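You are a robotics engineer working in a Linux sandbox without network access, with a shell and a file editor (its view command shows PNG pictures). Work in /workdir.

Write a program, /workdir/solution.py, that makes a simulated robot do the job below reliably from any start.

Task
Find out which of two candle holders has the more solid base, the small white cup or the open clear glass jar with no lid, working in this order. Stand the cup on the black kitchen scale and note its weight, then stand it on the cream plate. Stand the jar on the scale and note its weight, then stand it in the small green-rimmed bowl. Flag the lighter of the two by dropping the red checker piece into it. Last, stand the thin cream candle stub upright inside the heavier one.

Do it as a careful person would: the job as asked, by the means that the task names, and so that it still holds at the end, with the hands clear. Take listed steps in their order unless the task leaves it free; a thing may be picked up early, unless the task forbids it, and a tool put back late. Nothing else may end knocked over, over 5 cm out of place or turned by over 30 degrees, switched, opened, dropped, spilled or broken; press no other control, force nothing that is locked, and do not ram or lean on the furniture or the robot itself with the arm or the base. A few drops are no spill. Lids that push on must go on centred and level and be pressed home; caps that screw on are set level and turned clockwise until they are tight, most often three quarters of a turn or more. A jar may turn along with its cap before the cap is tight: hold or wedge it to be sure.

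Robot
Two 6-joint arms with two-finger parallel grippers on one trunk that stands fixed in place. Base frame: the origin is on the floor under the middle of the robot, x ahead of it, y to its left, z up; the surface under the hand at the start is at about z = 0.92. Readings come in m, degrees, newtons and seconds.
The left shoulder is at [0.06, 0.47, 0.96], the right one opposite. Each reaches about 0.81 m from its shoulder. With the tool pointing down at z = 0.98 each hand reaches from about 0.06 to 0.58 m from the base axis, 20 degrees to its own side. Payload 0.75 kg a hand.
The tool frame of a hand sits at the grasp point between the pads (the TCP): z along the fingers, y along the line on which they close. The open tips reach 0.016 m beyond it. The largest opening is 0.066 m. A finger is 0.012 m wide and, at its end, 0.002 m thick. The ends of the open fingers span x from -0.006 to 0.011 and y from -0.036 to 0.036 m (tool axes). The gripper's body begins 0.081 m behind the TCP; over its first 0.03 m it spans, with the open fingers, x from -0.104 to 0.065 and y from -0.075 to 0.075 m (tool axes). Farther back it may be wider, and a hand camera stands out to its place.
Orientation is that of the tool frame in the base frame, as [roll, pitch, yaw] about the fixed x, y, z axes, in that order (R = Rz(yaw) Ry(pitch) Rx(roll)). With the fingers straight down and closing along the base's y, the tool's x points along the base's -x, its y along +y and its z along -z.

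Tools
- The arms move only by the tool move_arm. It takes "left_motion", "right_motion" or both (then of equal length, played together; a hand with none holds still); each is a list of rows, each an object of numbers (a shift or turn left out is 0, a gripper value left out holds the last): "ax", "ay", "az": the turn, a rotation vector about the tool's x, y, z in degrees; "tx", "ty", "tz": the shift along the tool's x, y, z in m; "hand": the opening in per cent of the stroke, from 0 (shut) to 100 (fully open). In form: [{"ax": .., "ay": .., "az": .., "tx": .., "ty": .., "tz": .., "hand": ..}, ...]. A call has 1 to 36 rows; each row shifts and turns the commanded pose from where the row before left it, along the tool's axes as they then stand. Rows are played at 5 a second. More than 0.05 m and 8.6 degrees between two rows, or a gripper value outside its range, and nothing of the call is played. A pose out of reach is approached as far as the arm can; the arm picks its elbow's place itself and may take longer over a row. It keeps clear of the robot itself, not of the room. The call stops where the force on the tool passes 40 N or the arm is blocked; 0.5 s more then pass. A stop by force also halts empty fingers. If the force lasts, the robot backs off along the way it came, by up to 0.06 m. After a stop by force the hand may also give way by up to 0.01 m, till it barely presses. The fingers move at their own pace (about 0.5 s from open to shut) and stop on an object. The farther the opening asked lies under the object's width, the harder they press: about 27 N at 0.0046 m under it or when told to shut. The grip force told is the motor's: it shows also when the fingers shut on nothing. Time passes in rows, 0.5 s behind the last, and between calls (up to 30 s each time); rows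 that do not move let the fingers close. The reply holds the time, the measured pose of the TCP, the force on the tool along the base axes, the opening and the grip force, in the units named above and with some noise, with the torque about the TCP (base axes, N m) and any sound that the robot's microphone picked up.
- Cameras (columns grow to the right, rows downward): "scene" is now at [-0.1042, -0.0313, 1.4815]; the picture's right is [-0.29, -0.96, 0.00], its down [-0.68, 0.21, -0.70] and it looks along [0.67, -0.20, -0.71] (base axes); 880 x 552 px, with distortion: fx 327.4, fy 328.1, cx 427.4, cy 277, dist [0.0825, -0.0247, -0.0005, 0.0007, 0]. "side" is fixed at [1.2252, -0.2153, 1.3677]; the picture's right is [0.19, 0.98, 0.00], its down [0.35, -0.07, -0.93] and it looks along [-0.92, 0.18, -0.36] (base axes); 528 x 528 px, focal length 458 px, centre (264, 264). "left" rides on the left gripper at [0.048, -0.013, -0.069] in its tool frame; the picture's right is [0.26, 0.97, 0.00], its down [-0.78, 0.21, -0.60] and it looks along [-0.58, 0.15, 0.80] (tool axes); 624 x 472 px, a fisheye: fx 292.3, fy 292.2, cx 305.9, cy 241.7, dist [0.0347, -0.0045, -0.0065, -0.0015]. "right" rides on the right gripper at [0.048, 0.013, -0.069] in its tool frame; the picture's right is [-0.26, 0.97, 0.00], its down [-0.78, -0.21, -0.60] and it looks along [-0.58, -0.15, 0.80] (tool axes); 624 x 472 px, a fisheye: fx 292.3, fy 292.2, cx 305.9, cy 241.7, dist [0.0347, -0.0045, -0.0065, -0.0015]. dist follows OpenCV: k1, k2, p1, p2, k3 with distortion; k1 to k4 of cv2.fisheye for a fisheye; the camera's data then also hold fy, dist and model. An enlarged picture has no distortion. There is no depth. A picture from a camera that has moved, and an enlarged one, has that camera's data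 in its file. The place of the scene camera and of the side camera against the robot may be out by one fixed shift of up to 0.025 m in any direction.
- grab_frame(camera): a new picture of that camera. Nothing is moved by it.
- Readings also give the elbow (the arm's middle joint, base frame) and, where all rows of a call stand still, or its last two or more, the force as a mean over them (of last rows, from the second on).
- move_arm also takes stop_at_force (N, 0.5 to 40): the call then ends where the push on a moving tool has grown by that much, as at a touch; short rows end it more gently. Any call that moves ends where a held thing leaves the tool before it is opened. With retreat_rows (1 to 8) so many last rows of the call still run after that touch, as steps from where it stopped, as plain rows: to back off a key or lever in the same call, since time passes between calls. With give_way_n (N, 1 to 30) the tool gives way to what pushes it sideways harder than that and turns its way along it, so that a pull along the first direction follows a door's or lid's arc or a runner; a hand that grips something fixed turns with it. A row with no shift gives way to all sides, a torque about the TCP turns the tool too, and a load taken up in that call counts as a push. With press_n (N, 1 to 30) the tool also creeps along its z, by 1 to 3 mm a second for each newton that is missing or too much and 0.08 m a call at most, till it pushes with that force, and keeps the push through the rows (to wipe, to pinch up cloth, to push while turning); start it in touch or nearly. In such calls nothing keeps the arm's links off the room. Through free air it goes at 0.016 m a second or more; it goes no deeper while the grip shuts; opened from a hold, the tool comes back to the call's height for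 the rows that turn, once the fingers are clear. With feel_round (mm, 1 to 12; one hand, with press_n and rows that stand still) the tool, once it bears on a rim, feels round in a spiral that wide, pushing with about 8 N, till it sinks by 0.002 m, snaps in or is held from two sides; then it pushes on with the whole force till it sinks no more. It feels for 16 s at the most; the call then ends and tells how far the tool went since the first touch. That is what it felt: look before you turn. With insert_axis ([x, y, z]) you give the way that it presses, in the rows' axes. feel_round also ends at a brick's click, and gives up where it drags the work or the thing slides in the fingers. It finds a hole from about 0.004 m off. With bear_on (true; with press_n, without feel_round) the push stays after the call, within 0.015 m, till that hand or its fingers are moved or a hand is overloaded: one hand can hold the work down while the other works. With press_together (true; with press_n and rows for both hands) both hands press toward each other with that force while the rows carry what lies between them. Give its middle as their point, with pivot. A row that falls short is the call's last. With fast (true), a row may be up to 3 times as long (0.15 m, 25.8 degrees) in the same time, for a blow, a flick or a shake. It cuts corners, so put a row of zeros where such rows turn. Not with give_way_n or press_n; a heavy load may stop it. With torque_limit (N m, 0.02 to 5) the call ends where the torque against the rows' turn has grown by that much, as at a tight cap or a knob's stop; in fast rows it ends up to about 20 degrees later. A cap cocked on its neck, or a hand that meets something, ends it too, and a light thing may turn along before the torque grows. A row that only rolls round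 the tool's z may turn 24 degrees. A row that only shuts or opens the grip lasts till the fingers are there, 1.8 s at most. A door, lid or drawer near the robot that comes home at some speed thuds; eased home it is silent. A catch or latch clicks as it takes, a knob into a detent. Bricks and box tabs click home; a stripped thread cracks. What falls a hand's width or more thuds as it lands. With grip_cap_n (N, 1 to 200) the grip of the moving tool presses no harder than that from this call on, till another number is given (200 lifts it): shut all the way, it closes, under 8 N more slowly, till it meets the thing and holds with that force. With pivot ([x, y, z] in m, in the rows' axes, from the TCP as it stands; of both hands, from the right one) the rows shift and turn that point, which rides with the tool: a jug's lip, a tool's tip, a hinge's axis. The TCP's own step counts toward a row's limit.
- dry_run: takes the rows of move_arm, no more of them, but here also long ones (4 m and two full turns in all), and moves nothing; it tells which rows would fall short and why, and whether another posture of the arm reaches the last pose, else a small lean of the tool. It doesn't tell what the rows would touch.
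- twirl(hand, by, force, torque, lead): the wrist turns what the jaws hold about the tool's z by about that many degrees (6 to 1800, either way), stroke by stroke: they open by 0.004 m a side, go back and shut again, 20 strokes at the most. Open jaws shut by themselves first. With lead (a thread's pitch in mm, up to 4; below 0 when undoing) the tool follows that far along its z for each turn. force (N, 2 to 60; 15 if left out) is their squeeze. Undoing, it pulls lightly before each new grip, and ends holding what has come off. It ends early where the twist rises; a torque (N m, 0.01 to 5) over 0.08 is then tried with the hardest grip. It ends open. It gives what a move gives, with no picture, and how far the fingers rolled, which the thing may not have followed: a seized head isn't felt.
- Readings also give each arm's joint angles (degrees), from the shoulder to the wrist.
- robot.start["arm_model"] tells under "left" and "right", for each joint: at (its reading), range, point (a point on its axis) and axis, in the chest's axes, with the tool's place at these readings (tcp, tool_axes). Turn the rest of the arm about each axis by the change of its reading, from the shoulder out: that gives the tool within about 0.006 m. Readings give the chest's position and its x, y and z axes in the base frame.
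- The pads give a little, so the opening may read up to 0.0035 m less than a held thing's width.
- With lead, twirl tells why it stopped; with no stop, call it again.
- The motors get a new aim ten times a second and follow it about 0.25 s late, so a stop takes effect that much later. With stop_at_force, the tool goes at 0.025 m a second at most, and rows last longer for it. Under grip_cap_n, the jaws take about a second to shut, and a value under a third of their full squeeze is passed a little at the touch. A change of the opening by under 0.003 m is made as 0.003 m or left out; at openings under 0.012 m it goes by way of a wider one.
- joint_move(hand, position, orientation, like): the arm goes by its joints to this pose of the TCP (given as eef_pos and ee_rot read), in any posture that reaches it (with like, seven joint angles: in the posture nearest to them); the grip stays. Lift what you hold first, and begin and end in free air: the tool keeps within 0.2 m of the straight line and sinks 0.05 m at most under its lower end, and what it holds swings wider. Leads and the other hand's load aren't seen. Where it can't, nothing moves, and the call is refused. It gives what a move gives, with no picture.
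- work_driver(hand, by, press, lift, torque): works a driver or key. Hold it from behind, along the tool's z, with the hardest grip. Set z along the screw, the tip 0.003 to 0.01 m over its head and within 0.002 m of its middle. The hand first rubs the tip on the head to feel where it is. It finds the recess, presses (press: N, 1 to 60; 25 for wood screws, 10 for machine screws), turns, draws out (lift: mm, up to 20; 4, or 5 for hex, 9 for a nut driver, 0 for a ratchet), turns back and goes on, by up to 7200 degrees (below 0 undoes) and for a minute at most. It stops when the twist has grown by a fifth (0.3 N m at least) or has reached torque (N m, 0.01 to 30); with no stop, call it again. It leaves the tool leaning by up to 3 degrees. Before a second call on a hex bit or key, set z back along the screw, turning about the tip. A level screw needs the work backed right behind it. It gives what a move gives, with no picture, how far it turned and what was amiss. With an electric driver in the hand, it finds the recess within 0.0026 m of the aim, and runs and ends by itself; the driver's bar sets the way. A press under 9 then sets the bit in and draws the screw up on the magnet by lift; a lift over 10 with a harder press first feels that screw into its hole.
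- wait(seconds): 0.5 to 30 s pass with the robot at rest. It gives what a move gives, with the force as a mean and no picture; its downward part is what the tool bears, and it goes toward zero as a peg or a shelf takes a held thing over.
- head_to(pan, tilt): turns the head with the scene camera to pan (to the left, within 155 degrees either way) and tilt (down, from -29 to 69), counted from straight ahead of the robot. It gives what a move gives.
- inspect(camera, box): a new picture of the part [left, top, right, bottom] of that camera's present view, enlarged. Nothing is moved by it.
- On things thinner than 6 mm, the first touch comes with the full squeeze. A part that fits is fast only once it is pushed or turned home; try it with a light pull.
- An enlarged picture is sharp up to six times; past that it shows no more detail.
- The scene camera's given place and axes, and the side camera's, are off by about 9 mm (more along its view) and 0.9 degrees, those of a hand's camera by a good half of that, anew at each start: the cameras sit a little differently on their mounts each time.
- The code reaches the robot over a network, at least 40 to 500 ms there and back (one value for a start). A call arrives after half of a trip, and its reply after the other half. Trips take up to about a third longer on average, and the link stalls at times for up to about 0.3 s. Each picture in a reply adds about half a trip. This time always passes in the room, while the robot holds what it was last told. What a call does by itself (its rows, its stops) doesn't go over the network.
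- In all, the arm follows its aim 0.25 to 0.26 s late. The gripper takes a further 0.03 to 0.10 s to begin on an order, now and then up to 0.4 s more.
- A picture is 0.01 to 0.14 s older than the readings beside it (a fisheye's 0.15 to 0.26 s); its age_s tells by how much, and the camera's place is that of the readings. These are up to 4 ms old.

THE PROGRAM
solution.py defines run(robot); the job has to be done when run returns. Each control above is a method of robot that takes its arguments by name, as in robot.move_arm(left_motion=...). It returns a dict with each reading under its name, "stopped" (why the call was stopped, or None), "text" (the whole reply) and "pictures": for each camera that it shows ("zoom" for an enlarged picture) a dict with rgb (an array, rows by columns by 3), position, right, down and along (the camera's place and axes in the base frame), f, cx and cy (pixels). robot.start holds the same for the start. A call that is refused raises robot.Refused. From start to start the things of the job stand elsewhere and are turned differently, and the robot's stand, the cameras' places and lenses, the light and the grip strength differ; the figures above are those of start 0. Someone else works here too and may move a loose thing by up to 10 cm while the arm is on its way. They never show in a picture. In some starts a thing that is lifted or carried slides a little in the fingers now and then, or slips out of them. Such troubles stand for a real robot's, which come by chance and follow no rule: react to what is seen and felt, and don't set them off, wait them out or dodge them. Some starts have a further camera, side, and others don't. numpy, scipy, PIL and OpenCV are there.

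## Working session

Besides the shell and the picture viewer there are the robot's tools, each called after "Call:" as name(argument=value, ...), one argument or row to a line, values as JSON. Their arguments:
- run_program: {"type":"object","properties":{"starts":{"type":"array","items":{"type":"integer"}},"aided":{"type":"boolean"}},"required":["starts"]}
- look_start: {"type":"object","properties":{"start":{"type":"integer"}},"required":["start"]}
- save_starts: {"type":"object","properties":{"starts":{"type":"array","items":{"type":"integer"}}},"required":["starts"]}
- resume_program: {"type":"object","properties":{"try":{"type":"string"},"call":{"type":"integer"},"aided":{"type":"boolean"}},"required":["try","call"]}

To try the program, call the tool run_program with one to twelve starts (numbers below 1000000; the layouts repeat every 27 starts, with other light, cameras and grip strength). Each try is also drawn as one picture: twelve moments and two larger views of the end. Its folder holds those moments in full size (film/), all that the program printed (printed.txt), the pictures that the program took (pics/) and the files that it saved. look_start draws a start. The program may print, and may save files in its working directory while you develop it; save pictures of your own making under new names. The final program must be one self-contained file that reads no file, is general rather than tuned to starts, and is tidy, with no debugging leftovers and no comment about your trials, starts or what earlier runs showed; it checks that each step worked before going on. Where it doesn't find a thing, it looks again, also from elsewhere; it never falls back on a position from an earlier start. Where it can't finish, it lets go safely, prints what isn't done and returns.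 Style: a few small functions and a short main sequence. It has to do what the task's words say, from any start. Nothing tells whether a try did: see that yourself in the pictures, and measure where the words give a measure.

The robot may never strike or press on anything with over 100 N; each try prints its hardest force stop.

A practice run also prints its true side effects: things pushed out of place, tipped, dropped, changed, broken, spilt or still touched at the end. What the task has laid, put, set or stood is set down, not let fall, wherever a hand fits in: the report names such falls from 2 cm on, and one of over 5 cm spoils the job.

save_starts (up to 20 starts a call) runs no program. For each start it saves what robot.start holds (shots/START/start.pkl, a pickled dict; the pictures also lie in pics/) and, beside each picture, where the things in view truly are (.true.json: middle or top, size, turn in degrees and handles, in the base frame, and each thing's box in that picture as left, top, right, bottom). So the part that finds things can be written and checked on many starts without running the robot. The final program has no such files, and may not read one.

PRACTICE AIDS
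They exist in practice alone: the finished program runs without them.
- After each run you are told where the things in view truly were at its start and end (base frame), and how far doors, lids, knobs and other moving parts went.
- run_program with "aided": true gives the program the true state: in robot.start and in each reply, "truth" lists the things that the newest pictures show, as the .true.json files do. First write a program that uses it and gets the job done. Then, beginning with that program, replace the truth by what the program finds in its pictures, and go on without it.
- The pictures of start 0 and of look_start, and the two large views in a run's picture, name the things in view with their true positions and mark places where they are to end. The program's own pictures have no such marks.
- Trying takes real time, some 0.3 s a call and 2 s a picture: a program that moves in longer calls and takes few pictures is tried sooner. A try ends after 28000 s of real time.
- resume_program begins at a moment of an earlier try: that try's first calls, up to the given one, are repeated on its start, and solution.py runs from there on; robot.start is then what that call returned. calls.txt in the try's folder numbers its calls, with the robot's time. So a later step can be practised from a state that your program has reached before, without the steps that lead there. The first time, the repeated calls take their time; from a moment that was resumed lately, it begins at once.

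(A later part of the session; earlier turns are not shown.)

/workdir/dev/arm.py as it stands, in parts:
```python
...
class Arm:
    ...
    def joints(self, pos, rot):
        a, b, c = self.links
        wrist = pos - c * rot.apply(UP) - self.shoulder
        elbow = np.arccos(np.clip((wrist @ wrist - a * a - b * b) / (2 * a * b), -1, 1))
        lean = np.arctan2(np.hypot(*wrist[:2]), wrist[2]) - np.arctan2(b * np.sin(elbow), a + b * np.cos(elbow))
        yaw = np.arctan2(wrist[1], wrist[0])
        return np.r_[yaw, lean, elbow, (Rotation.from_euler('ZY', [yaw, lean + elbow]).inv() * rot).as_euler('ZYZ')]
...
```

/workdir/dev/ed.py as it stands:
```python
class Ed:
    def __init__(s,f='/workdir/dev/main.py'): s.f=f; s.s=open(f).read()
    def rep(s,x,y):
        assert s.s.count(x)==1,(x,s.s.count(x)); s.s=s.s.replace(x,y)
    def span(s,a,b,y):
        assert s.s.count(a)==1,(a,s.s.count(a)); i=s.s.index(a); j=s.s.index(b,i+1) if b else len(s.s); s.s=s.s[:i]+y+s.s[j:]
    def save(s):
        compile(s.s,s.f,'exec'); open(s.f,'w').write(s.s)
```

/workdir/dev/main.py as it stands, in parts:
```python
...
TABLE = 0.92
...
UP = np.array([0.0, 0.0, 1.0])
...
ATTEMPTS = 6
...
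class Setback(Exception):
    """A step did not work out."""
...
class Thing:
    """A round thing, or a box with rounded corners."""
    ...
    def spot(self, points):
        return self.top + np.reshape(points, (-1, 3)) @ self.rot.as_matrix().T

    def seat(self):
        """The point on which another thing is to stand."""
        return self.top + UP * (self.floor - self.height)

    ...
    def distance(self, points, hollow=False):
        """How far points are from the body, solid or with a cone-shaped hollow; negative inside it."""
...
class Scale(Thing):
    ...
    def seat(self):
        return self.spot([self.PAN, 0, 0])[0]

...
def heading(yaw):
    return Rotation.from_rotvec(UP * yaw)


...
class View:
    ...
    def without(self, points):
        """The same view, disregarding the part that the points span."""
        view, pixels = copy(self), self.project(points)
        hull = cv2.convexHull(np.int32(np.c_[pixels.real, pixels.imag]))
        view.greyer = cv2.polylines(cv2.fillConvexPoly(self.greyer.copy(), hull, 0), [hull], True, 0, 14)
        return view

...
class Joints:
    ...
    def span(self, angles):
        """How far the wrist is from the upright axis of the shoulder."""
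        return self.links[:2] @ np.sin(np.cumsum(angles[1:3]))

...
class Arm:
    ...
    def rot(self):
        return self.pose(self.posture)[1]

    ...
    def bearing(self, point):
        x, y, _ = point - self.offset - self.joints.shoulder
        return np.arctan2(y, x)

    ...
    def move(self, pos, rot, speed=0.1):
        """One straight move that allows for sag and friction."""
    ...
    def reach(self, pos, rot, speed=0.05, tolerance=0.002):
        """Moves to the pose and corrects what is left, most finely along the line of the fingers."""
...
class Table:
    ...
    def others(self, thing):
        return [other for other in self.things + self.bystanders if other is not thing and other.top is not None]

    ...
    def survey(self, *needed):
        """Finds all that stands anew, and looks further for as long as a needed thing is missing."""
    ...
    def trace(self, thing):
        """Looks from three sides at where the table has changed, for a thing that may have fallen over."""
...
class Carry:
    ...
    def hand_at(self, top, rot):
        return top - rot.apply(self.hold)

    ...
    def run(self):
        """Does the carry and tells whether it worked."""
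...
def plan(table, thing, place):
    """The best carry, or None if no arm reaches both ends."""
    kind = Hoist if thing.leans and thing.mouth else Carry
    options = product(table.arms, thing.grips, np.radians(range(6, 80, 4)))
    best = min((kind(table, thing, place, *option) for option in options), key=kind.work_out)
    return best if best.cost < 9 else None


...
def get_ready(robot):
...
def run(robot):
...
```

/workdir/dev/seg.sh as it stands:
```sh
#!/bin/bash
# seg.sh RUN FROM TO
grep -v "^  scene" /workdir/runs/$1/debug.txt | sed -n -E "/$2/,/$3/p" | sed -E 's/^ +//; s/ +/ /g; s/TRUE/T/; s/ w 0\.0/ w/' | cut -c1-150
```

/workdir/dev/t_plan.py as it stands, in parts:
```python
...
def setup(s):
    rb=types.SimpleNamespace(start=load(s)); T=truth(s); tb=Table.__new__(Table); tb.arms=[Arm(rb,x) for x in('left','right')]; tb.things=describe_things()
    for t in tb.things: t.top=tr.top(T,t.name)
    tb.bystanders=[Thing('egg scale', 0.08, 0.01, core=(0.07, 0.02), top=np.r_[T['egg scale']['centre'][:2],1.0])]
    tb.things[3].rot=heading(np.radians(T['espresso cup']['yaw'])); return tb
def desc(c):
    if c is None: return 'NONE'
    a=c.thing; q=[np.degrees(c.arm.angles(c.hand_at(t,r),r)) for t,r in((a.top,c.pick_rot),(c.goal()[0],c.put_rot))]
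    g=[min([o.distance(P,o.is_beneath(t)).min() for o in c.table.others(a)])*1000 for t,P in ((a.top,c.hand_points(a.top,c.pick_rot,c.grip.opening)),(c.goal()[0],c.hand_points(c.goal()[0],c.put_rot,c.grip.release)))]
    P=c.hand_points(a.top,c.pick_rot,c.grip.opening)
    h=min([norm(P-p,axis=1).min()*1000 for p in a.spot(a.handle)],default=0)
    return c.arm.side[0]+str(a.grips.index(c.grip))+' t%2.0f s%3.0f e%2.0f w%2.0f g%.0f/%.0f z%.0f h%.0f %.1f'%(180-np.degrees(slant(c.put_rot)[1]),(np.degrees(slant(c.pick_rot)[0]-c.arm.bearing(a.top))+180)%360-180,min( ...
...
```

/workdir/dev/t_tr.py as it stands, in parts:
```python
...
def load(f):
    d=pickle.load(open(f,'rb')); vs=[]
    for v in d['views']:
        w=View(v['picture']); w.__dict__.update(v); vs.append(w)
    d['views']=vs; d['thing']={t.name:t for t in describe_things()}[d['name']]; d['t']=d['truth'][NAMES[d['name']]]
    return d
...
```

Call:
run_program(
  starts=[30,31,33,35,36,38],
  aided=true,
)

```text
start 30: the program ran to its end; ended at 428 s after 208 calls; force stops 0; side effects: none; picture: runs/031_start30/film.png
truly, at the start (base frame, m): espresso cup middle [0.58, -0.063, 0.949], turned -120.0 degrees; kitchen scale pan top [0.388, -0.02, 0.938], turned -90.0 degrees; side plate middle [0.43, 0.2, 0.932], turned -82.0 degrees; mason jar middle [0.564, -0.247, 0.964], turned 78.0 degrees; pudding basin middle [0.38, -0.198, 0.943], turned 26.0 degrees; checker middle [0.293, -0.315, 0.924], turned -150.0 degrees; candle stub middle [0.245, 0.163, 0.952], turned 67.0 degrees; egg scale middle [0.42, 0.4, 0.962], turned 0.0 degrees; egg scale pan middle [0.468, 0.4, 0.967], slid to 0.0001 (shut 0.0, open 0.006); kitchen scale tare button middle [0.284, -0.075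, 0.939], slid to -0.0 (shut 0.0, open 0.002); kitchen scale middle [0.37, -0.02, 0.929], turned -90.0 degrees
truly, at the end (base frame, m): espresso cup middle [0.434, 0.183, 0.954], turned -65.0 degrees; kitchen scale pan top [0.388, -0.02, 0.938], turned -90.0 degrees; side plate middle [0.43, 0.2, 0.932], turned -82.0 degrees; mason jar middle [0.39, -0.019, 0.982], turned 105.0 degrees; pudding basin middle [0.38, -0.198, 0.943], turned 26.0 degrees; checker middle [0.293, -0.315, 0.924], turned -150.0 degrees; candle stub middle [0.245, 0.163, 0.952], turned 67.0 degrees; egg scale middle [0.42, 0.4, 0.962], turned 0.0 degrees; egg scale pan middle [0.468, 0.4, 0.967], slid to 0.0001 (shut 0.0, open 0.006); kitchen scale tare button middle [0.284, -0.075, 0.939], slid to -0.0 (shut 0.0, open 0.002)
truly, parts that move: egg scale pan slides from 0 (shut) to 6 (open) mm: 0.1 at the start, 0.1 to 0.1 on the way, 0.1 at the end; kitchen scale tare button slides from 0 (shut) to 2 (open) mm: -0 at the start, -0 to -0 on the way, -0 at the end
Looking again: the left hand has lost its hold.
Looking again: the left hand has lost its hold.
cup ok
Looking again: the right hand has lost its hold.
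jar ok

start 31: the program ran to its end; ended at 737 s after 273 calls; force stops 0; side effects: mason tipped; picture: runs/031_start31/film.png
truly, at the start (base frame, m): espresso cup middle [0.566, -0.029, 0.949], turned -2.0 degrees; kitchen scale pan top [0.388, -0.02, 0.938], turned -90.0 degrees; side plate middle [0.433, 0.233, 0.932], turned -180.0 degrees; mason jar middle [0.657, -0.151, 0.964], turned 128.0 degrees; pudding basin middle [0.484, -0.206, 0.943], turned -71.0 degrees; checker middle [0.32, -0.221, 0.924], turned -78.0 degrees; candle stub middle [0.295, 0.129, 0.952], turned 107.0 degrees; egg scale middle [0.42, 0.4, 0.962], turned 0.0 degrees; egg scale pan middle [0.468, 0.4, 0.967], slid to 0.0001 (shut 0.0, open 0.006)
truly, at the end (base frame, m): espresso cup middle [0.449, 0.23, 0.954], turned -5.0 degrees; kitchen scale pan top [0.388, -0.02, 0.938], turned -90.0 degrees; side plate middle [0.433, 0.233, 0.932], turned -180.0 degrees; mason jar middle [0.618, 0.038, 0.952], turned 104.0 degrees; pudding basin middle [0.484, -0.206, 0.943], turned -71.0 degrees; checker middle [0.32, -0.221, 0.924], turned -78.0 degrees; candle stub middle [0.295, 0.129, 0.952], turned 107.0 degrees; egg scale middle [0.42, 0.4, 0.962], turned 0.0 degrees; egg scale pan middle [0.468, 0.4, 0.967], slid to 0.0001 (shut 0.0, open 0.006)
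truly, parts that move: egg scale pan slides from 0 (shut) to 6 (open) mm: 0.1 at the start, 0.1 to 0.1 on the way, 0.1 at the end; kitchen scale tare button slides from 0 (shut) to 2 (open) mm: -0 at the start, -0 to -0 on the way, -0 at the end; island drawer slides from 0 (shut) to 410 (open) mm: 0 at the start, 0 to 0 on the way, 0 at the end
Looking again: the left hand has lost its hold.
Looking again: the left hand has lost its hold.
cup ok
Looking again: the right hand has lost its hold.
Looking again: the right hand has lost its hold.
Looking again: the right hand is held up on its way.
Looking again: the left hand is held up on its way.
jar FAILED the jar cannot be got to the scale

start 33: the program ran to its end; ended at 535 s after 249 calls; force stops 0; side effects: none; picture: runs/031_start33/film.png
truly, at the start (base frame, m): espresso cup middle [0.549, 0.07, 0.949], turned 0.0 degrees; kitchen scale pan top [0.388, 0.03, 0.938], turned -90.0 degrees; side plate middle [0.431, 0.264, 0.932], turned 2.0 degrees; mason jar middle [0.623, -0.146, 0.964], turned -11.0 degrees; pudding basin middle [0.405, -0.261, 0.943], turned -135.0 degrees; checker middle [0.291, -0.103, 0.924], turned 125.0 degrees; candle stub middle [0.256, 0.253, 0.952], turned -168.0 degrees; egg scale middle [0.42, 0.45, 0.962], turned 0.0 degrees; egg scale pan middle [0.468, 0.45, 0.967], slid to 0.0001 (shut 0.0, open 0.006)
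truly, at the end (base frame, m): espresso cup middle [0.452, 0.261, 0.954], turned -4.0 degrees; kitchen scale pan top [0.388, 0.03, 0.938], turned -90.0 degrees; side plate middle [0.431, 0.265, 0.932], turned 2.0 degrees; mason jar middle [0.388, 0.033, 0.982], turned 12.0 degrees; pudding basin middle [0.405, -0.261, 0.943], turned -135.0 degrees; checker middle [0.291, -0.103, 0.924], turned 125.0 degrees; candle stub middle [0.256, 0.253, 0.952], turned -168.0 degrees; egg scale middle [0.42, 0.45, 0.962], turned 0.0 degrees; egg scale pan middle [0.468, 0.45, 0.967], slid to 0.0001 (shut 0.0, open 0.006)
truly, parts that move: egg scale pan slides from 0 (shut) to 6 (open) mm: 0.1 at the start, 0.1 to 0.1 on the way, 0.1 at the end; kitchen scale tare button slides from 0 (shut) to 2 (open) mm: -0 at the start, -0 to -0 on the way, -0 at the end; island drawer slides from 0 (shut) to 410 (open) mm: 0 at the start, 0 to 0 on the way, 0 at the end
Looking again: the cup is not where it was.
Looking again: the left hand has lost its hold.
Looking again: the left hand has lost its hold.
cup ok
Looking again: the right hand has lost its hold.
jar ok

start 35: the program ran to its end; ended at 379 s after 194 calls; force stops 0; side effects: none; picture: runs/031_start35/film.png
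truly, at the start (base frame, m): espresso cup middle [0.549, 0.02, 0.949], turned 0.0 degrees; kitchen scale pan top [0.388, -0.02, 0.938], turned -90.0 degrees; side plate middle [0.461, 0.23, 0.932], turned 176.0 degrees; mason jar middle [0.601, -0.15, 0.964], turned 106.0 degrees; pudding basin middle [0.423, -0.309, 0.943], turned 119.0 degrees; checker middle [0.287, -0.192, 0.924], turned 140.0 degrees; candle stub middle [0.254, 0.288, 0.952], turned -2.0 degrees; kitchen scale tare button middle [0.284, -0.075, 0.939], slid to -0.0 (shut 0.0, open 0.002); egg scale middle [0.42, 0.4, 0.962], turned 0.0 degrees; egg scale pan middle [0.468, 0.4, 0.967], slid to 0.0001 (shut 0.0, open 0.006); kitchen scale middle [0.37, -0.02, 0.929], turned -90.0 degrees
truly, at the end (base frame, m): espresso cup middle [0.466, 0.249, 0.954], turned 76.0 degrees; kitchen scale pan top [0.388, -0.02, 0.938], turned -90.0 degrees; side plate middle [0.461, 0.23, 0.932], turned 176.0 degrees; mason jar middle [0.389, -0.017, 0.982], turned 128.0 degrees; pudding basin middle [0.423, -0.309, 0.943], turned 119.0 degrees; checker middle [0.287, -0.192, 0.924], turned 140.0 degrees; candle stub middle [0.254, 0.288, 0.952], turned -2.0 degrees; egg scale middle [0.42, 0.4, 0.962], turned 0.0 degrees; egg scale pan middle [0.468, 0.4, 0.967], slid to 0.0001 (shut 0.0, open 0.006)
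truly, parts that move: kitchen scale tare button slides from 0 (shut) to 2 (open) mm: -0 at the start, -0 to -0 on the way, -0 at the end; egg scale pan slides from 0 (shut) to 6 (open) mm: 0.1 at the start, 0.1 to 0.1 on the way, 0.1 at the end; island drawer slides from 0 (shut) to 410 (open) mm: 0 at the start, 0 to 0 on the way, 0 at the end
Looking again: the left hand has lost its hold.
cup ok
Looking again: the right hand has lost its hold.
jar ok

start 36: the program ran to its end; ended at 491 s after 229 calls; force stops 0; side effects: none; picture: runs/031_start36/film.png
truly, at the start (base frame, m): espresso cup middle [0.549, -0.08, 0.949], turned 0.0 degrees; kitchen scale pan top [0.388, -0.12, 0.938], turned -90.0 degrees; side plate middle [0.44, 0.1, 0.932], turned -92.0 degrees; mason jar middle [0.645, -0.245, 0.964], turned -165.0 degrees; pudding basin middle [0.447, -0.347, 0.943], turned 55.0 degrees; checker middle [0.267, -0.291, 0.924], turned -37.0 degrees; candle stub middle [0.304, 0.056, 0.952], turned 127.0 degrees; kitchen scale tare button middle [0.284, -0.175, 0.939], slid to -0.0 (shut 0.0, open 0.002); kitchen scale middle [0.37, -0.12, 0.929], turned -90.0 degrees; egg scale middle [0.42, 0.3, 0.962], turned 0.0 degrees; egg scale pan middle [0.468, 0.3, 0.967], slid to 0.0001 (shut 0.0, open 0.006)
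truly, at the end (base frame, m): espresso cup middle [0.453, 0.115, 0.954], turned 61.0 degrees; kitchen scale pan top [0.388, -0.12, 0.938], turned -90.0 degrees; side plate middle [0.44, 0.102, 0.932], turned -94.0 degrees; mason jar middle [0.391, -0.117, 0.982], turned 172.0 degrees; pudding basin middle [0.447, -0.347, 0.943], turned 55.0 degrees; checker middle [0.267, -0.291, 0.924], turned -37.0 degrees; candle stub middle [0.304, 0.056, 0.952], turned 127.0 degrees; egg scale middle [0.42, 0.3, 0.962], turned 0.0 degrees; egg scale pan middle [0.468, 0.3, 0.967], slid to 0.0001 (shut 0.0, open 0.006); kitchen scale tare button middle [0.284, -0.175, 0.939], slid to -0.0 (shut 0.0, open 0.002); kitchen scale middle [0.37, -0.12, 0.929], turned -90.0 degrees
truly, parts that move: kitchen scale tare button slides from 0 (shut) to 2 (open) mm: -0 at the start, -0 to -0 on the way, -0 at the end; egg scale pan slides from 0 (shut) to 6 (open) mm: 0.1 at the start, 0.1 to 0.1 on the way, 0.1 at the end
Looking again: the right hand has lost its hold.
cup ok
Looking again: the right hand has lost its hold.
jar ok

start 38: the program ran to its end; ended at 864 s after 349 calls; force stops 0; side effects: none; picture: runs/031_start38/film.png
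truly, at the start (base frame, m): espresso cup middle [0.599, -0.13, 0.949], turned 0.0 degrees; kitchen scale pan top [0.438, -0.17, 0.938], turned -90.0 degrees; side plate middle [0.49, 0.05, 0.932], turned -92.0 degrees; mason jar middle [0.593, -0.226, 0.964], turned -55.0 degrees; pudding basin middle [0.504, -0.474, 0.943], turned 92.0 degrees; checker middle [0.321, -0.293, 0.924], turned 38.0 degrees; candle stub middle [0.358, 0.103, 0.952], turned -129.0 degrees; kitchen scale tare button middle [0.334, -0.225, 0.939], slid to -0.0 (shut 0.0, open 0.002); kitchen scale middle [0.42, -0.17, 0.929], turned -90.0 degrees; egg scale middle [0.47, 0.25, 0.962], turned 0.0 degrees; egg scale pan middle [0.518, 0.25, 0.967], slid to 0.0001 (shut 0.0, open 0.006)
truly, at the end (base frame, m): espresso cup middle [0.678, -0.177, 0.949], turned -5.0 degrees; kitchen scale pan top [0.438, -0.17, 0.938], turned -90.0 degrees; side plate middle [0.49, 0.05, 0.932], turned -92.0 degrees; mason jar middle [0.441, -0.17, 0.982], turned -52.0 degrees; pudding basin middle [0.504, -0.474, 0.943], turned 92.0 degrees; checker middle [0.321, -0.293, 0.924], turned 38.0 degrees; candle stub middle [0.358, 0.103, 0.952], turned -129.0 degrees; kitchen scale tare button middle [0.334, -0.225, 0.939], slid to -0.0 (shut 0.0, open 0.002); egg scale middle [0.47, 0.25, 0.962], turned 0.0 degrees; egg scale pan middle [0.518, 0.25, 0.967], slid to 0.0001 (shut 0.0, open 0.006); kitchen scale middle [0.42, -0.17, 0.929], turned -90.0 degrees
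truly, parts that move: kitchen scale tare button slides from 0 (shut) to 2 (open) mm: -0 at the start, -0 to -0 on the way, -0 at the end; egg scale pan slides from 0 (shut) to 6 (open) mm: 0.1 at the start, 0.1 to 0.1 on the way, 0.1 at the end; island drawer slides from 0 (shut) to 410 (open) mm: 0 at the start, 0 to 0 on the way, 0 at the end
Looking again: the cup is not where it was.
Looking again: the right hand is held up on its way.
Looking again: the right hand is held up on its way.
Looking again: the right hand is held up on its way.
Looking again: the right hand is held up on its way.
Looking again: the cup is not where it was.
cup FAILED the cup cannot be got to the plate
Looking again: the right hand has lost its hold.
jar ok
```

```bash
cd /workdir; cp dev/main.py dev/main_v7.py; cp dev/main_v6.py solution.py; dev/seg.sh 031_start38 "align right" "CARRY 1[0-9][0-9]" | cut -c1-150 | head -70
```

```text
align right cam [-2.6 1.3 -0.2] offset [0.2 -6.4 0.0] [ 1.1 -0.1 -0.1 -2.3 1.7 -4. ]
mv 34 r 59.5 d [0.0 0.0 0.0] err [0.0 -0.3 -0.3] 0.1 F [2.8, 12.3, 3.2] w659 q [128, -53, 71]
mv 35 r 64.5 d [92.2 -243.5 72.7] err [-2.0 -1.1 3.3] 1.0 F [-9.7, 1.3, -13.9] w659 q [94, 2, 99]
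survey
CARRY 36 cup plate Carry right (0, 0, -0.022) tilt 54 swing -30 handle -3 cost 1.19 rot [0. 0. 0.]
pick
mv 37 r 75.7 d [122.8 327.3 -93.3] err [-0.3 -0.9 0.5] 0.7 F [0.4, -0.2, 7.6] w659 q [96, -51, 52]
find 38 cup [576.8 -134.2 977.7] d [-3.3 1.2 -0.3] [ 0.5 -1.1 0. ] m 0.53 T [579.5 -130.0 978.0] tilt 0 yaw 0.0
grip 39 100 0.0659 0.0 shift [-0.2 0.2 -1.1]
mv 40 r 81.0 d [104.9 8.0 -63.6] err [0.8 2.3 3.5] 0.8 F [-6.3, -6.2, 2.2] w659 q [85, -53, 40]
mv 41 r 82.0 d [-0.8 -2.3 -3.5] err [0.8 1.4 1.4] 0.2 F [12.5, 14.3, 1.4] w659 q [86, -54, 40]
mv 42 r 83.1 d [0.1 -1.4 0.0] err [-0.3 0.0 -2.5] 0.3 F [13.4, 15.9, 0.3] w659 q [86, -54, 40]
find 43 cup [564.9 -142.6 987.3] d [-12.0 -8.4 9.5] [-1.1 0. 0. ] m 0.10 T [659.5 -178.0 978.0] tilt 0 yaw -3.0
SETBACK 43 the cup is not where it was
let_go
grip 44 100 0.0659 0.1 shift [-0.1 -0.3 -0.1]
mv 45 r 87.6 d [-67.7 -4.6 50.0] err [1.4 -1.3 -1.7] 0.4 F [14.5, 14.8, 0.3] w659 q [94, -53, 47]
grip 46 100 0.0659 0.3 shift [-0.2 -0.2 -0.1]
mv 47 r 89.9 d [-23.3 -1.6 17.2] err [-0.4 0.3 -2.8] 0.4 F [11.6, 14.6, 0.6] w659 q [95, -52, 50]
mv 48 r 93.9 d [-135.3 -325.9 92.8] err [-1.1 -0.2 2.6] 0.4 F [1.7, 1.4, -9.0] w659 q [94, 2, 99]
trace
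mv 50 r 97.3 d [167.7 264.3 -67.6] err [-1.8 -2.6 2.4] 0.2 F [-13.3, -8.7, -6.8] w659 q [88, 2, 51]
mv 52 r 101.0 d [59.1 -98.0 -2.4] err [-0.5 2.0 0.8] 0.4 F [-19.2, 0.5, -7.8] w659 q [76, 46, 73]
mv 54 r 107.3 d [-125.4 191.8 -0.8] err [1.5 0.8 1.3] 0.8 F [10.0, 14.8, 4.3] w659 q [75, -41, 73]
mv 56 r 108.5 d [0.0 0.0 0.0] err [-0.1 -0.1 0.1] 0.0 F [10.2, 16.9, 5.1] w659 q [75, -41, 73]
mv 57 r 111.9 d [-99.4 -358.0 63.6] err [-0.8 1.1 1.3] 1.1 F [5.0, 2.2, -4.6] w659 q [95, 2, 98]
MULTI 57 cup up 0.14 best 0.20 mid [619.6 -170.0 962.6] yaw,lean [-19. 119.] T [679.0 -179.0 949.0] tilt 0
mv 58 r 123.2 d [232.4 235.2 -66.3] err [-3.9 -3.0 5.2] 0.4 F [-16.4, -8.5, -7.8] w659 q [77, 2, 54]
mv 60 r 127.0 d [40.5 -125.3 -5.2] err [1.5 2.2 0.9] 0.7 F [2.6, 1.4, 6.1] w659 q [73, 55, 71]
mv 62 r 134.2 d [-119.5 231.8 -0.9] err [-0.6 -0.5 -1.5] 1.3 F [12.4, 18.3, 3.4] w659 q [74, -50, 71]
mv 64 r 135.5 d [0.0 0.0 0.0] err [-0.2 -0.0 0.1] 0.0 F [11.1, 16.2, 4.5] w659 q [74, -50, 71]
mv 65 r 139.6 d [-149.4 -341.5 66.4] err [-0.3 -0.2 4.2] 0.9 F [13.3, 2.0, 10.1] w659 q [94, 2, 99]
MULTI 65 cup up 0.48 best 0.49 mid [654.2 -181.1 952.4] yaw,lean [166. 1.] T [679.0 -179.0 949.0] tilt 0
survey
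CARRY 66 cup plate Carry right (-0.007, 0, -0.008) tilt 54 swing 0 handle -30 cost 8.63 rot [-0. -0. -4.]
pick
mv 67 r 155.8 d [228.1 225.8 -94.2] err [-3.5 -2.5 0.1] 0.3 F [-14.6, -7.2, -3.9] w659 q [101, 4, 21]
find 68 cup [651.6 -182.4 983.0] d [-10.1 1.8 5.0] [-0.2 -1. 0. ] m 0.44 T [659.5 -178.0 978.0] tilt 0 yaw -3.0
grip 69 100 0.0659 0.0 shift [0.8 0.4 0.2]
mv 70 r 160.9 d [82.8 47.7 -59.3] err [1.5 0.4 3.0] 0.4 F [-19.1, -10.3, -4.0] w659 q [83, 0, 18]
mv 71 r 161.9 d [-1.3 -0.6 -3.0] err [1.6 1.4 3.0] 0.6 F [18.8, 8.6, 1.4] w659 q [83, -1, 18]
mv 72 r 163.0 d [-1.8 -0.9 -3.0] err [0.7 0.5 0.2] 0.1 F [20.2, 9.5, 1.0] w659 q [84, -1, 17]
find 73 cup [655.7 -179.2 981.0] d [4.1 3.2 -1.9] [ 0.2 -1.2 0. ] m 0.39 T [659.5 -178.0 978.0] tilt 0 yaw -3.0
mv 74 r 165.0 d [22.5 11.7 -28.1] err [3.3 -4.3 25.2] 3.3 F [-16.9, -8.8, 10.6] w659 q [77, 0, 16]
SETBACK 75 the right hand is held up on its way
let_go
grip 76 100 0.0659 0.1 shift [0.3 -0.0 0.2]
mv 77 r 170.5 d [-60.4 -29.5 50.0] err [2.0 0.1 -1.2] 0.4 F [19.2, 9.8, 0.2] w659 q [89, 2, 22]
grip 78 100 0.0659 0.0 shift [-0.2 -0.1 -0.1]
mv 79 r 172.8 d [-17.7 -8.6 14.6] err [0.4 -0.2 -0.3] 0.1 F [18.8, 10.1, 0.9] w659 q [92, 2, 23]
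mv 80 r 176.2 d [-258.0 -240.9 90.3] err [-0.1 -1.0 2.7] 0.3 F [1.2, 2.1, -9.7] w659 q [93, 2, 100]
trace
mv 82 r 179.7 d [229.2 233.6 -60.7] err [-0.5 -2.4 8.3] 0.6 F [-15.9, -9.4, -7.8] w659 q [75, 2, 55]
mv 84 r 183.6 d [36.5 -126.0 -8.3] err [2.7 1.7 5.5] 1.1 F [3.6, 1.1, 6.9] w659 q [72, 55, 72]
mv 86 r 190.8 d [-119.8 232.7 -5.5] err [-0.8 -0.5 -1.0] 1.2 F [14.7, 19.7, 6.3] w659 q [73, -50, 72]
mv 88 r 192.1 d [0.0 0.0 0.0] err [-0.0 -0.2 0.5] 0.2 F [9.6, 15.0, 0.8] w659 q [73, -50, 72]
mv 89 r 196.2 d [-147.2 -337.9 58.5] err [-1.1 -1.1 2.6] 0.8 F [12.8, 1.8, 9.9] w659 q [94, 2, 99]
MULTI 89 cup up 0.49 best 0.50 mid [654.4 -180.8 952.8] yaw,lean [-171. 1.] T [679.0 -179.0 949.0] tilt 0
survey
CARRY 90 cup plate Carry right (-0.007, 0, -0.008) tilt 54 swing -0 handle -30 cost 8.75 rot [-0. -0. -4.]
pick
mv 91 r 213.8 d [228.9 226.7 -92.6] err [-3.9 -1.7 3.4] 0.2 F [-14.8, -6.2, -3.4] w659 q [100, 1, 22]
find 92 cup [657.4 -179.6 980.2] d [-4.2 4.7 2.2] [ 0.9 -1.2 0. ] m 0.44 T [659.5 -178.0 978.0] tilt 0 yaw -3.0
grip 93 100 0.0659 0.1 shift [0.1 0.1 0.9]
mv 94 r 219.0 d [89.8 50.1 -66.0] err [-0.6 2.4 0.3] 0.6 F [-19.0, -8.7, -1.4] w659 q [81, 2, 18]
mv 95 r 220.0 d [1.1 -2.2 0.0] err [-0.6 1.7 0.4] 0.1 F [-17.1, -7.1, -0.9] w659 q [81, 3, 18]
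mv 96 r 221.3 d [0.8 -1.6 0.0] err [0.5 -0.7 -0.0] 0.2 F [-15.0, -6.7, -2.2] w659 q [81, 3, 18]
mv 97 r 222.3 d [-0.4 0.8 0.0] err [0.9 -1.4 0.3] 0.4 F [-16.8, -8.8, -2.8] w659 q [81, 2, 18]
mv 98 r 223.4 d [-0.7 1.5 0.0] err [0.5 -0.3 0.0] 0.2 F [-13.9, -7.7, -1.8] w659 q [81, 1, 18]
find 99 cup [655.1 -179.4 980.8] d [-2.2 0.2 0.6] [ 0.2 -1.2 0. ] m 0.42 T [659.5 -178.0 978.0] tilt 0 yaw -3.0
```

```bash
cd /workdir; cat > dev/key.sh <<'EOF'
#!/bin/bash
for r in "$@"; do echo == $r; grep -E "DROP|SETBACK|MULTI|CARRY|HUNG|grip [0-9]+ 0 |touch|STOP" /workdir/runs/$r/debug.txt | sed -E 's/^ +//; s/ +/ /g; s/([0-9])\.[0-9]?([] ])/\1\2/g; s/ shift.*//; s/ rot .*//; s/DROP.*/DROP/; s/yaw,lean//; s/TRUE/T/; s/touch.*expected/touch/' | cut -c1-120; done
EOF
chmod +x dev/key.sh; dev/key.sh 031_start31 031_start35 031_start36 | grep -v -E "best 0.[01]"; grep -h -E "HUNG" runs/031_start3[038]/debug.txt
```

```text
== 031_start31
CARRY 36 cup plate Carry left (0, 0, -0.012) tilt 58 swing 0 handle 45 cost 1.64
grip 45 0 0.0629 26
DROP
SETBACK 55 the left hand has lost its hold
MULTI 69 cup up 0.18 best 0.48 mid [516 72 951]  [117 94] T [526 75 943] tilt 89
CARRY 70 cup plate Hoist left (0, 0, -0.011) tilt 42 swing -20 handle 64 cost 1.50
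grip 84 0 0.0638 4
STOP 85 stopped in row 11 (left hand): the held thing left the tool; the commanded pose is now the measured one
SETBACK 85 the left hand has lost its hold
MULTI 99 cup up 0.51 best 0.51 mid [500 106 949]  [165 1] T [514 95 949] tilt 0
CARRY 100 cup plate Carry left (0, 0, -0.022) tilt 30 swing 0 handle 32 cost 0.45
grip 116 0 0.0609 26
touch -0.3
CARRY 139 jar scale Carry right (0, 0, -0.012) tilt 58 swing 0 handle -28 cost 1.06
grip 151 0 0.0563 26
DROP
SETBACK 157 the right hand has lost its hold
MULTI 179 jar up 0.06 best 0.29 mid [572 -46 952]  [-7 90] T [566 -49 952] tilt 90
CARRY 180 jar scale Hoist right (0, 0, -0.011) tilt 66 swing -44 handle 2 cost 3.35
grip 192 0 0.0632 4
STOP 193 stopped in row 6 (right hand): the held thing left the tool; the commanded pose is now the measured one
SETBACK 193 the right hand has lost its hold
MULTI 207 jar up 0.06 best 0.27 mid [572 -49 952]  [-6 90] T [566 -51 952] tilt 90
CARRY 208 jar scale Hoist right (0, 0, -0.011) tilt 66 swing -43 handle 2 cost 2.98
SETBACK 216 the right hand is held up on its way
MULTI 238 jar up 0.06 best 0.24 mid [597 46 953]  [-4 91] T [592 39 953] tilt 90
CARRY 239 jar scale Hoist left (0, 0, -0.011) tilt 66 swing 33 handle 1 cost 3.93
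grip 250 0 0.0629 6
STOP 251 stopped in row 9 (left hand): the held thing left the tool; the commanded pose is now the measured one
SETBACK 252 the left hand is held up on its way
SETBACK 253 a move was refused (row 1 steps farther than a row can; nothing moved)
touch -6.1
MULTI 272 jar up 0.05 best 0.26 mid [622 46 953]  [13 90] T [618 38 952] tilt 90
SETBACK 273 the jar cannot be got to the scale
== 031_start35
CARRY 36 cup plate Carry left (0, 0, -0.022) tilt 46 swing 0 handle 43 cost 0.82
grip 47 0 0.0622 22
DROP
SETBACK 55 the left hand has lost its hold
MULTI 69 cup up 0.20 best 0.55 mid [475 190 962]  [100 29] T [500 191 960] tilt 31
CARRY 70 cup plate Hoist left (0, 0, -0.011) tilt 18 swing -47 handle -82 cost 2.74
grip 83 0 0.0633 3
grip 85 0 0.0622 21
HUNG 12 [490 202 997]
touch 1.9
MULTI 117 cup up 0.46 best 0.49 mid [455 235 955]  [159 1] T [466 249 954] tilt 0
CARRY 119 jar scale Carry right (0, 0, -0.012) tilt 46 swing 0 handle -31 cost 0.67
grip 134 0 0.0552 22
DROP
SETBACK 140 the right hand has lost its hold
MULTI 162 jar up 0.17 best 0.31 mid [437 -51 984]  [54 1] T [442 -53 982] tilt 0
CARRY 163 jar scale Carry right (0, 0, -0.012) tilt 34 swing 0 handle -48 cost 0.50
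grip 175 0 0.0552 22
touch 3.4
== 031_start36
CARRY 36 cup plate Carry right (0, 0, -0.022) tilt 54 swing 10 handle -49 cost 1.02
grip 51 0 0.0607 33
DROP
SETBACK 57 the right hand has lost its hold
MULTI 71 cup up 0.14 best 0.47 mid [459 104 957]  [96 86] T [484 104 953] tilt 88
CARRY 72 cup plate Hoist left (0, 0, -0.011) tilt 22 swing -43 handle 92 cost 2.93
grip 89 0 0.0638 3
grip 93 0 0.0617 31
HUNG 27 [485 105 995]
touch 2.4
MULTI 129 cup up 0.45 best 0.49 mid [438 100 956]  [160 3] T [453 115 954] tilt 0
CARRY 131 jar scale Carry right (0, 0, -0.012) tilt 46 swing -0 handle -20 cost 0.71
grip 149 0 0.0554 33
DROP
SETBACK 157 the right hand has lost its hold
MULTI 171 jar up 0.09 best 0.36 mid [607 -314 951]  [16 90] T [619 -313 952] tilt 90
CARRY 172 jar scale Hoist right (0, 0, -0.011) tilt 38 swing 2 handle -4 cost 0.60
grip 185 0 0.0578 6
grip 188 0 0.0575 31
HUNG 12 [605 -316 1021]
touch 3.3
MULTI 228 jar up 0.23 best 0.33 mid [379 -116 984]  [86 1] T [391 -117 982] tilt 0
```

```bash
cd /workdir; cat dev/t_plan2.py; grep -H "not where it was" runs/0{17,20,21,22,23,24,26,29}*/printed.txt | sed 's/runs.//; s/.printed.txt:Looking again: the//; s/is not where it was.//' | tr '\n' ';'; echo; grep -h "left the tool" runs/0{17,19,20,21,22,23,24}*/debug.txt | cut -c1-60
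```

```text
from t_plan import *
rng=np.random.default_rng(int(sys.argv[2])); mode=sys.argv[1]; n=0; cs=[]
while n<int(sys.argv[3]):
    s=rng.integers(27); tb=setup(s); scale, plate, bowl, cup, jar, checker, candle = tb.things
    if mode=='move':
        a=cup; b=scale; a.top=a.top+heading(rng.uniform(0,7)).apply([rng.uniform(.05,.1),0,0])
    else:
        k=rng.integers(4); a,b,src=[(candle,cup,None),(jar,bowl,scale),(jar,scale,None),(candle,cup,None)][k]
        cup.top=plate.seat()+UP*cup.height
        p0=a.top if src is None else src.seat(); m=p0+(b.seat()-p0)*rng.uniform(0,1)+rng.normal(0,.03,3); m[2]=TABLE+a.radius
        foot=np.r_[a.top[:2],TABLE]; a.rot=Rotation.from_euler('ZY',[rng.uniform(0,7),np.pi/2]); a.top=m+a.rot.apply(UP*a.height/2)
        b=scale if a.mouth else Thing("table", 0, 0, mouth=0.06, top=foot)
    P=a.spot([[0,0,-a.height*f] for f in (0.1,.5,.9)]); P[:,2]=TABLE+.003
    if min(o.distance(P).min() for o in tb.others(a))<a.radius+.003: continue
    n+=1; c=plan(tb,a,b); cs.append(c.cost if c else 99)
    d=[norm((a.top-x.joints.shoulder)[:2]) for x in tb.arms]; arm=tb.arms[np.argmin(d)]
    ang=slant(a.rot)[0] if a.leans else a.rot.as_rotvec()[2]
    if cs[-1]>1.8 or a.grips.index(c.grip)>1: print(s,a.name,np.round(a.top[:2],2),np.round(d,2),'rel%4.0f'%((np.degrees(ang-arm.bearing(a.top))+180)%360-180),desc(c),flush=True)
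print(mode,np.round(np.percentile(cs,[50,75,90]),1),np.mean(np.array(cs)>9))
017_start0 plate ;017_start0 plate ;017_start0 plate ;017_start0 cup ;017_start2 jar ;017_start2 jar ;017_start2 jar ;017_start2 jar ;017_start2 jar ;017_start5 cup ;017_start5 plate ;017_start5 plate ;017_start5 plate ;017_start5 plate ;017_start5 plate ;017_start5 plate ;017_start7 cup ;020_start11 jar ;020_start15 cup ;024_start20 cup ;024_start23 cup ;024_start25 jar ;
STOP 136 stopped in row 10 (right hand): the held thing left
STOP 42 stopped in row 11 (right hand): the held thing left 
STOP 70 stopped in row 9 (left hand): the held thing left th
STOP 123 stopped in row 7 (right hand): the held thing left 
```

```bash
cd /workdir/dev; export OMP_NUM_THREADS=1; cat t_plan.py | head -30; cat > t_plan3.py <<'EOF'
from t_plan import *
rng=np.random.default_rng(int(sys.argv[2])); mode=sys.argv[1]; n=0; cs=[]
while n<int(sys.argv[3]):
    s=rng.integers(27); tb=setup(s); scale, plate, bowl, cup, jar, checker, candle = tb.things
    a=cup if mode=='cup' else jar; b=scale; a.top=a.top+heading(rng.uniform(0,6.283)).apply([rng.uniform(.05,.1),0,0])
    if a is jar: cup.top=plate.seat()+UP*cup.height
    P=a.spot([[0,0,-a.height*f] for f in (0.1,.5,.9)]); P[:,2]=TABLE+.003
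    if min(o.distance(P).min() for o in tb.others(a))<a.radius+.01: continue
    n+=1; c=plan(tb,a,b); cs.append(c.cost if c else 99)
    d=[norm((a.top-x.joints.shoulder)[:2]) for x in tb.arms]; arm=tb.arms[np.argmin(d)]
    if cs[-1]>3.5:
        t=''
        if a is cup:
            t=np.round(jar.top[:2],2); jar.top=None; c2=plan(tb,a,b); t='jar %s without it %.1f'%(t,c2.cost if c2 else 99)
        print(s,a.name,np.round(a.top[:2],2),np.round(d,2),'rel%4.0f'%((np.degrees(a.rot.as_rotvec()[2]-arm.bearing(a.top))+180)%360-180),desc(c),t,flush=True)
print(mode,np.round(np.percentile(cs,[50,75,90]),1),np.mean(np.array(cs)>9))
EOF
(timeout 550 python3 t_plan3.py cup 1 70 > /tmp/a.txt &  timeout 550 python3 t_plan3.py jar 2 120 > /tmp/b.txt; wait); cat /tmp/a.txt /tmp/b.txt
```

```text
import sys,types,time,warnings; sys.path.insert(0,'/workdir/dev'); warnings.simplefilter('ignore')
from main import *; from common import load,truth; import tr
def setup(s):
    rb=types.SimpleNamespace(start=load(s)); T=truth(s); tb=Table.__new__(Table); tb.arms=[Arm(rb,x) for x in('left','right')]; tb.things=describe_things()
    for t in tb.things: t.top=tr.top(T,t.name)
    tb.bystanders=[Thing('egg scale', 0.08, 0.01, core=(0.07, 0.02), top=np.r_[T['egg scale']['centre'][:2],1.0])]
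    tb.things[3].rot=heading(np.radians(T['espresso cup']['yaw'])); return tb
def desc(c):
    if c is None: return 'NONE'
    a=c.thing; q=[np.degrees(c.arm.angles(c.hand_at(t,r),r)) for t,r in((a.top,c.pick_rot),(c.goal()[0],c.put_rot))]
    g=[min([o.distance(P,o.is_beneath(t)).min() for o in c.table.others(a)])*1000 for t,P in ((a.top,c.hand_points(a.top,c.pick_rot,c.grip.opening)),(c.goal()[0],c.hand_points(c.goal()[0],c.put_rot,c.grip.release)))]
    P=c.hand_points(a.top,c.pick_rot,c.grip.opening)
    h=min([norm(P-p,axis=1).min()*1000 for p in a.spot(a.handle)],default=0)
    return c.arm.side[0]+str(a.grips.index(c.grip))+' t%2.0f s%3.0f e%2.0f w%2.0f g%.0f/%.0f z%.0f h%.0f %.1f'%(180-np.degrees(slant(c.put_rot)[1]),(np.degrees(slant(c.pick_rot)[0]-c.arm.bearing(a.top))+180)%360-180,min(q[0][2],q[1][2]),min(q[0][4],q[1][4]),*g,(P[:,2].min()-TABLE)*1000,h,c.cost)
if __name__=='__main__':
  for s in range(int(sys.argv[1]),27,int(sys.argv[2])):
    tb=setup(s); scale, plate, bowl, cup, jar, checker, candle = tb.things; print('%2d'%s,end=' '); t0=time.time()
    for a,b in((cup,scale),(cup,plate),(jar,scale),(jar,bowl),(checker,jar),(candle,cup)):
        c=plan(tb,a,b); print(desc(c),end='|')
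        if c: a.rot=c.put_rot*c.pick_rot.inv()*a.rot
        a.top=b.seat()+UP*a.height
    print(round(time.time()-t0),flush=True)
16 cup [ 0.66 -0.03] [0.78 0.74] rel -99 r2 t74 s-20 e48 w26 g40/13 z13 h16 3.6 jar [ 0.63 -0.17] without it 3.6
7 cup [ 0.67 -0.16] [0.87 0.69] rel -59 r1 t50 s-20 e46 w17 g70/40 z40 h30 4.0 jar [ 0.56 -0.23] without it 1.0
15 cup [0.69 0.  ] [0.79 0.79] rel-143 l2 t78 s 10 e34 w13 g34/11 z7 h12 8.5 jar [ 0.56 -0.25] without it 8.5
15 cup [ 0.72 -0.05] [0.84 0.79] rel 148 r2 t78 s-10 e35 w13 g43/9 z7 h17 7.4 jar [ 0.56 -0.25] without it 7.4
15 cup [ 0.7  -0.06] [0.83 0.76] rel 147 r2 t74 s-10 e45 w13 g49/13 z13 h16 3.9 jar [ 0.56 -0.25] without it 3.9
1 cup [ 0.73 -0.09] [0.88 0.77] rel  11 r2 t78 s-20 e38 w27 g36/11 z7 h44 8.0 jar [ 0.64 -0.22] without it 4.1
1 cup [ 0.71 -0.15] [0.9  0.72] rel  14 NONE jar [ 0.64 -0.22] without it 1.4
cup [1.1 1.9 3.2] 0.014285714285714285
jar [0.7 1.  1.4] 0.0
```

```bash
cd /workdir/dev; export OMP_NUM_THREADS=1; cat > /tmp/t.py <<'EOF'
import sys,pickle,glob; sys.path.insert(0,'/workdir/dev')
import numpy as np
H=dict(jar=.089,checker=.009,cup=.058,candle=.063)
def at(f,z):
    p=f['top']-[0,0,H[f['name']]/2]; return f['eye']+(p-f['eye'])*(z-f['eye'][2])/(p[2]-f['eye'][2])
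for r in sorted(glob.glob('/workdir/runs/02[2348]*/log.pkl')):
    L=pickle.load(open(r,'rb')); es=[e for e in L if e['tag']=='survey' and {'checker','jar'}<={f['name'] for f in e['finds']}]
    e=es[-1]; b={}
    for n in H:
        fs=[f for f in e['finds'] if f['name']==n]
        if fs: b[n]=max(fs,key=lambda f:f['match']*(1.3 if f['shifts'][0]<.1 else 1))
    s=r[14:-8]+' chk %.2f off %.0f'%(b['checker']['match'],1000*np.linalg.norm((at(b['checker'],.9355)-at(b['jar'],.9715))[:2]))
    print(s,end=' | ')
EOF
python3 /tmp/t.py
```

```text
022_start9 chk 0.67 off 2 | 023_start12 chk 0.61 off 4 | 023_start17 chk 0.62 off 1 | 024_start13 chk 0.70 off 2 | 024_start14 chk 0.75 off 1 | 024_start19 chk 0.69 off 3 | 024_start20 chk 0.76 off 171 | 024_start21 chk 0.67 off 0 | 024_start22 chk 0.70 off 2 | 024_start23 chk 0.67 off 3 | 024_start24 chk 0.65 off 2 | 024_start25 chk 0.73 off 3 | 024_start28 chk 0.69 off 3 | 028_start30 chk 0.70 off 80 | 028_start31 chk 0.39 off 24 | 
```

```bash
cd /workdir; cat > /tmp/e.py <<'EOF'
import sys; sys.path.insert(0,'/workdir/dev')
from ed import Ed
e=Ed()
e.rep('seated = other.tall or norm((resting - other.seat())[:2]) < other.mouth - thing.radius + 0.005','seated = norm((resting - other.seat())[:2]) < other.mouth - thing.radius + 0.01')
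e.rep('''    lookalike: "Thing" = None
''','''    lookalike: "Thing" = None
    home: "Thing" = None  # where a holder is to end
''')
e.rep('handle=handle, lookalike=bowl)','handle=handle, lookalike=bowl, home=plate)')
e.rep('clear=True, lookalike=cup)','clear=True, lookalike=cup, home=bowl)')
e.rep('''        arm.reach(self.hand_at(lifted, self.pick_rot), self.pick_rot, 0.03, 0.005)''','''        arm.move(self.hand_at(lifted, self.pick_rot), self.pick_rot, 0.03)''')
e.rep('''    def find_bystander(self):''','''    def without(self, thing):
        """The table as it would be with that thing gone."""
        table = copy(self)
        table.things = [other for other in self.things if other is not thing]
        return table

    def find_bystander(self):''')
e.span('def plan(table, thing, place):','def get_ready(robot):','''def plan(table, thing, place):
    """The best carry of the thing to the place."""
    kind = Hoist if thing.leans and thing.mouth else Carry
    options = product(table.arms, thing.grips, np.radians(range(6, 80, 4)))
    return min((kind(table, thing, place, *option) for option in options), key=kind.work_out)


def next_carry(table, thing, place, stopover):
    """The carry to the place, or one that prepares it: a holder is cleared away or the thing is stood handier."""
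    direct = plan(table, thing, place)
    for other in table.others(thing):
        if direct.cost > AWKWARD and other.home and not other.under:
            if plan(table.without(other), thing, place).cost < 0.6 * direct.cost:
                return plan(table, other, other.home)
    return direct if direct.cost < HOPELESS else plan(table, thing, stopover)


def bring(table, thing, place):
    """Takes the thing to the place. What is to be stood there but has fallen there is set down anew."""
    table.survey(thing, place)
    foot = np.r_[thing.top[:2], TABLE]
    stopover = table.things[0] if thing.mouth else Thing("table", 0, 0, mouth=0.06, top=foot)
    for _ in range(ATTEMPTS):
        if thing.under is place and not (thing.dropped and thing.tall):
            return
        carry = next_carry(table, thing, place, stopover)
        if carry.cost > HOPELESS:
            break
        was_upright = not carry.thing.leans
        sure = carry.run() and was_upright
        if sure and carry.place is place:
            return
        traced = not sure and carry.thing.tall and table.trace(carry.thing)
        table.survey(place if traced else thing, place)
    if thing.under is not place:
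        raise Setback(f"the {thing.name} cannot be got to the {place.name}")


''')
e.rep('''ATTEMPTS = 6
''','''ATTEMPTS = 6
AWKWARD, HOPELESS = 5, 9  # costs of a carry
''')
e.rep('''        scale, plate, bowl, cup, jar, checker, candle = table.things
        grams, places = {}, {cup: plate, jar: bowl}
        for holder, place in places.items():
            bring(table, holder, scale)''','''        scale, _, _, cup, jar, checker, candle = table.things
        grams = {}
        for holder in cup, jar:
            bring(table, holder, scale)''')
e.rep('''            bring(table, holder, place)
            to_do.pop(0)''','''            bring(table, holder, holder.home)
            to_do.pop(0)''')
e.rep('''        for holder, place in places.items():
            bring(table, holder, place)
''','''        for holder in cup, jar:
            bring(table, holder, holder.home)
''')
e.save()
EOF
python3 /tmp/e.py; cat dev/main.py dev/rec2.py > solution.py
```

```text
(no output)
```

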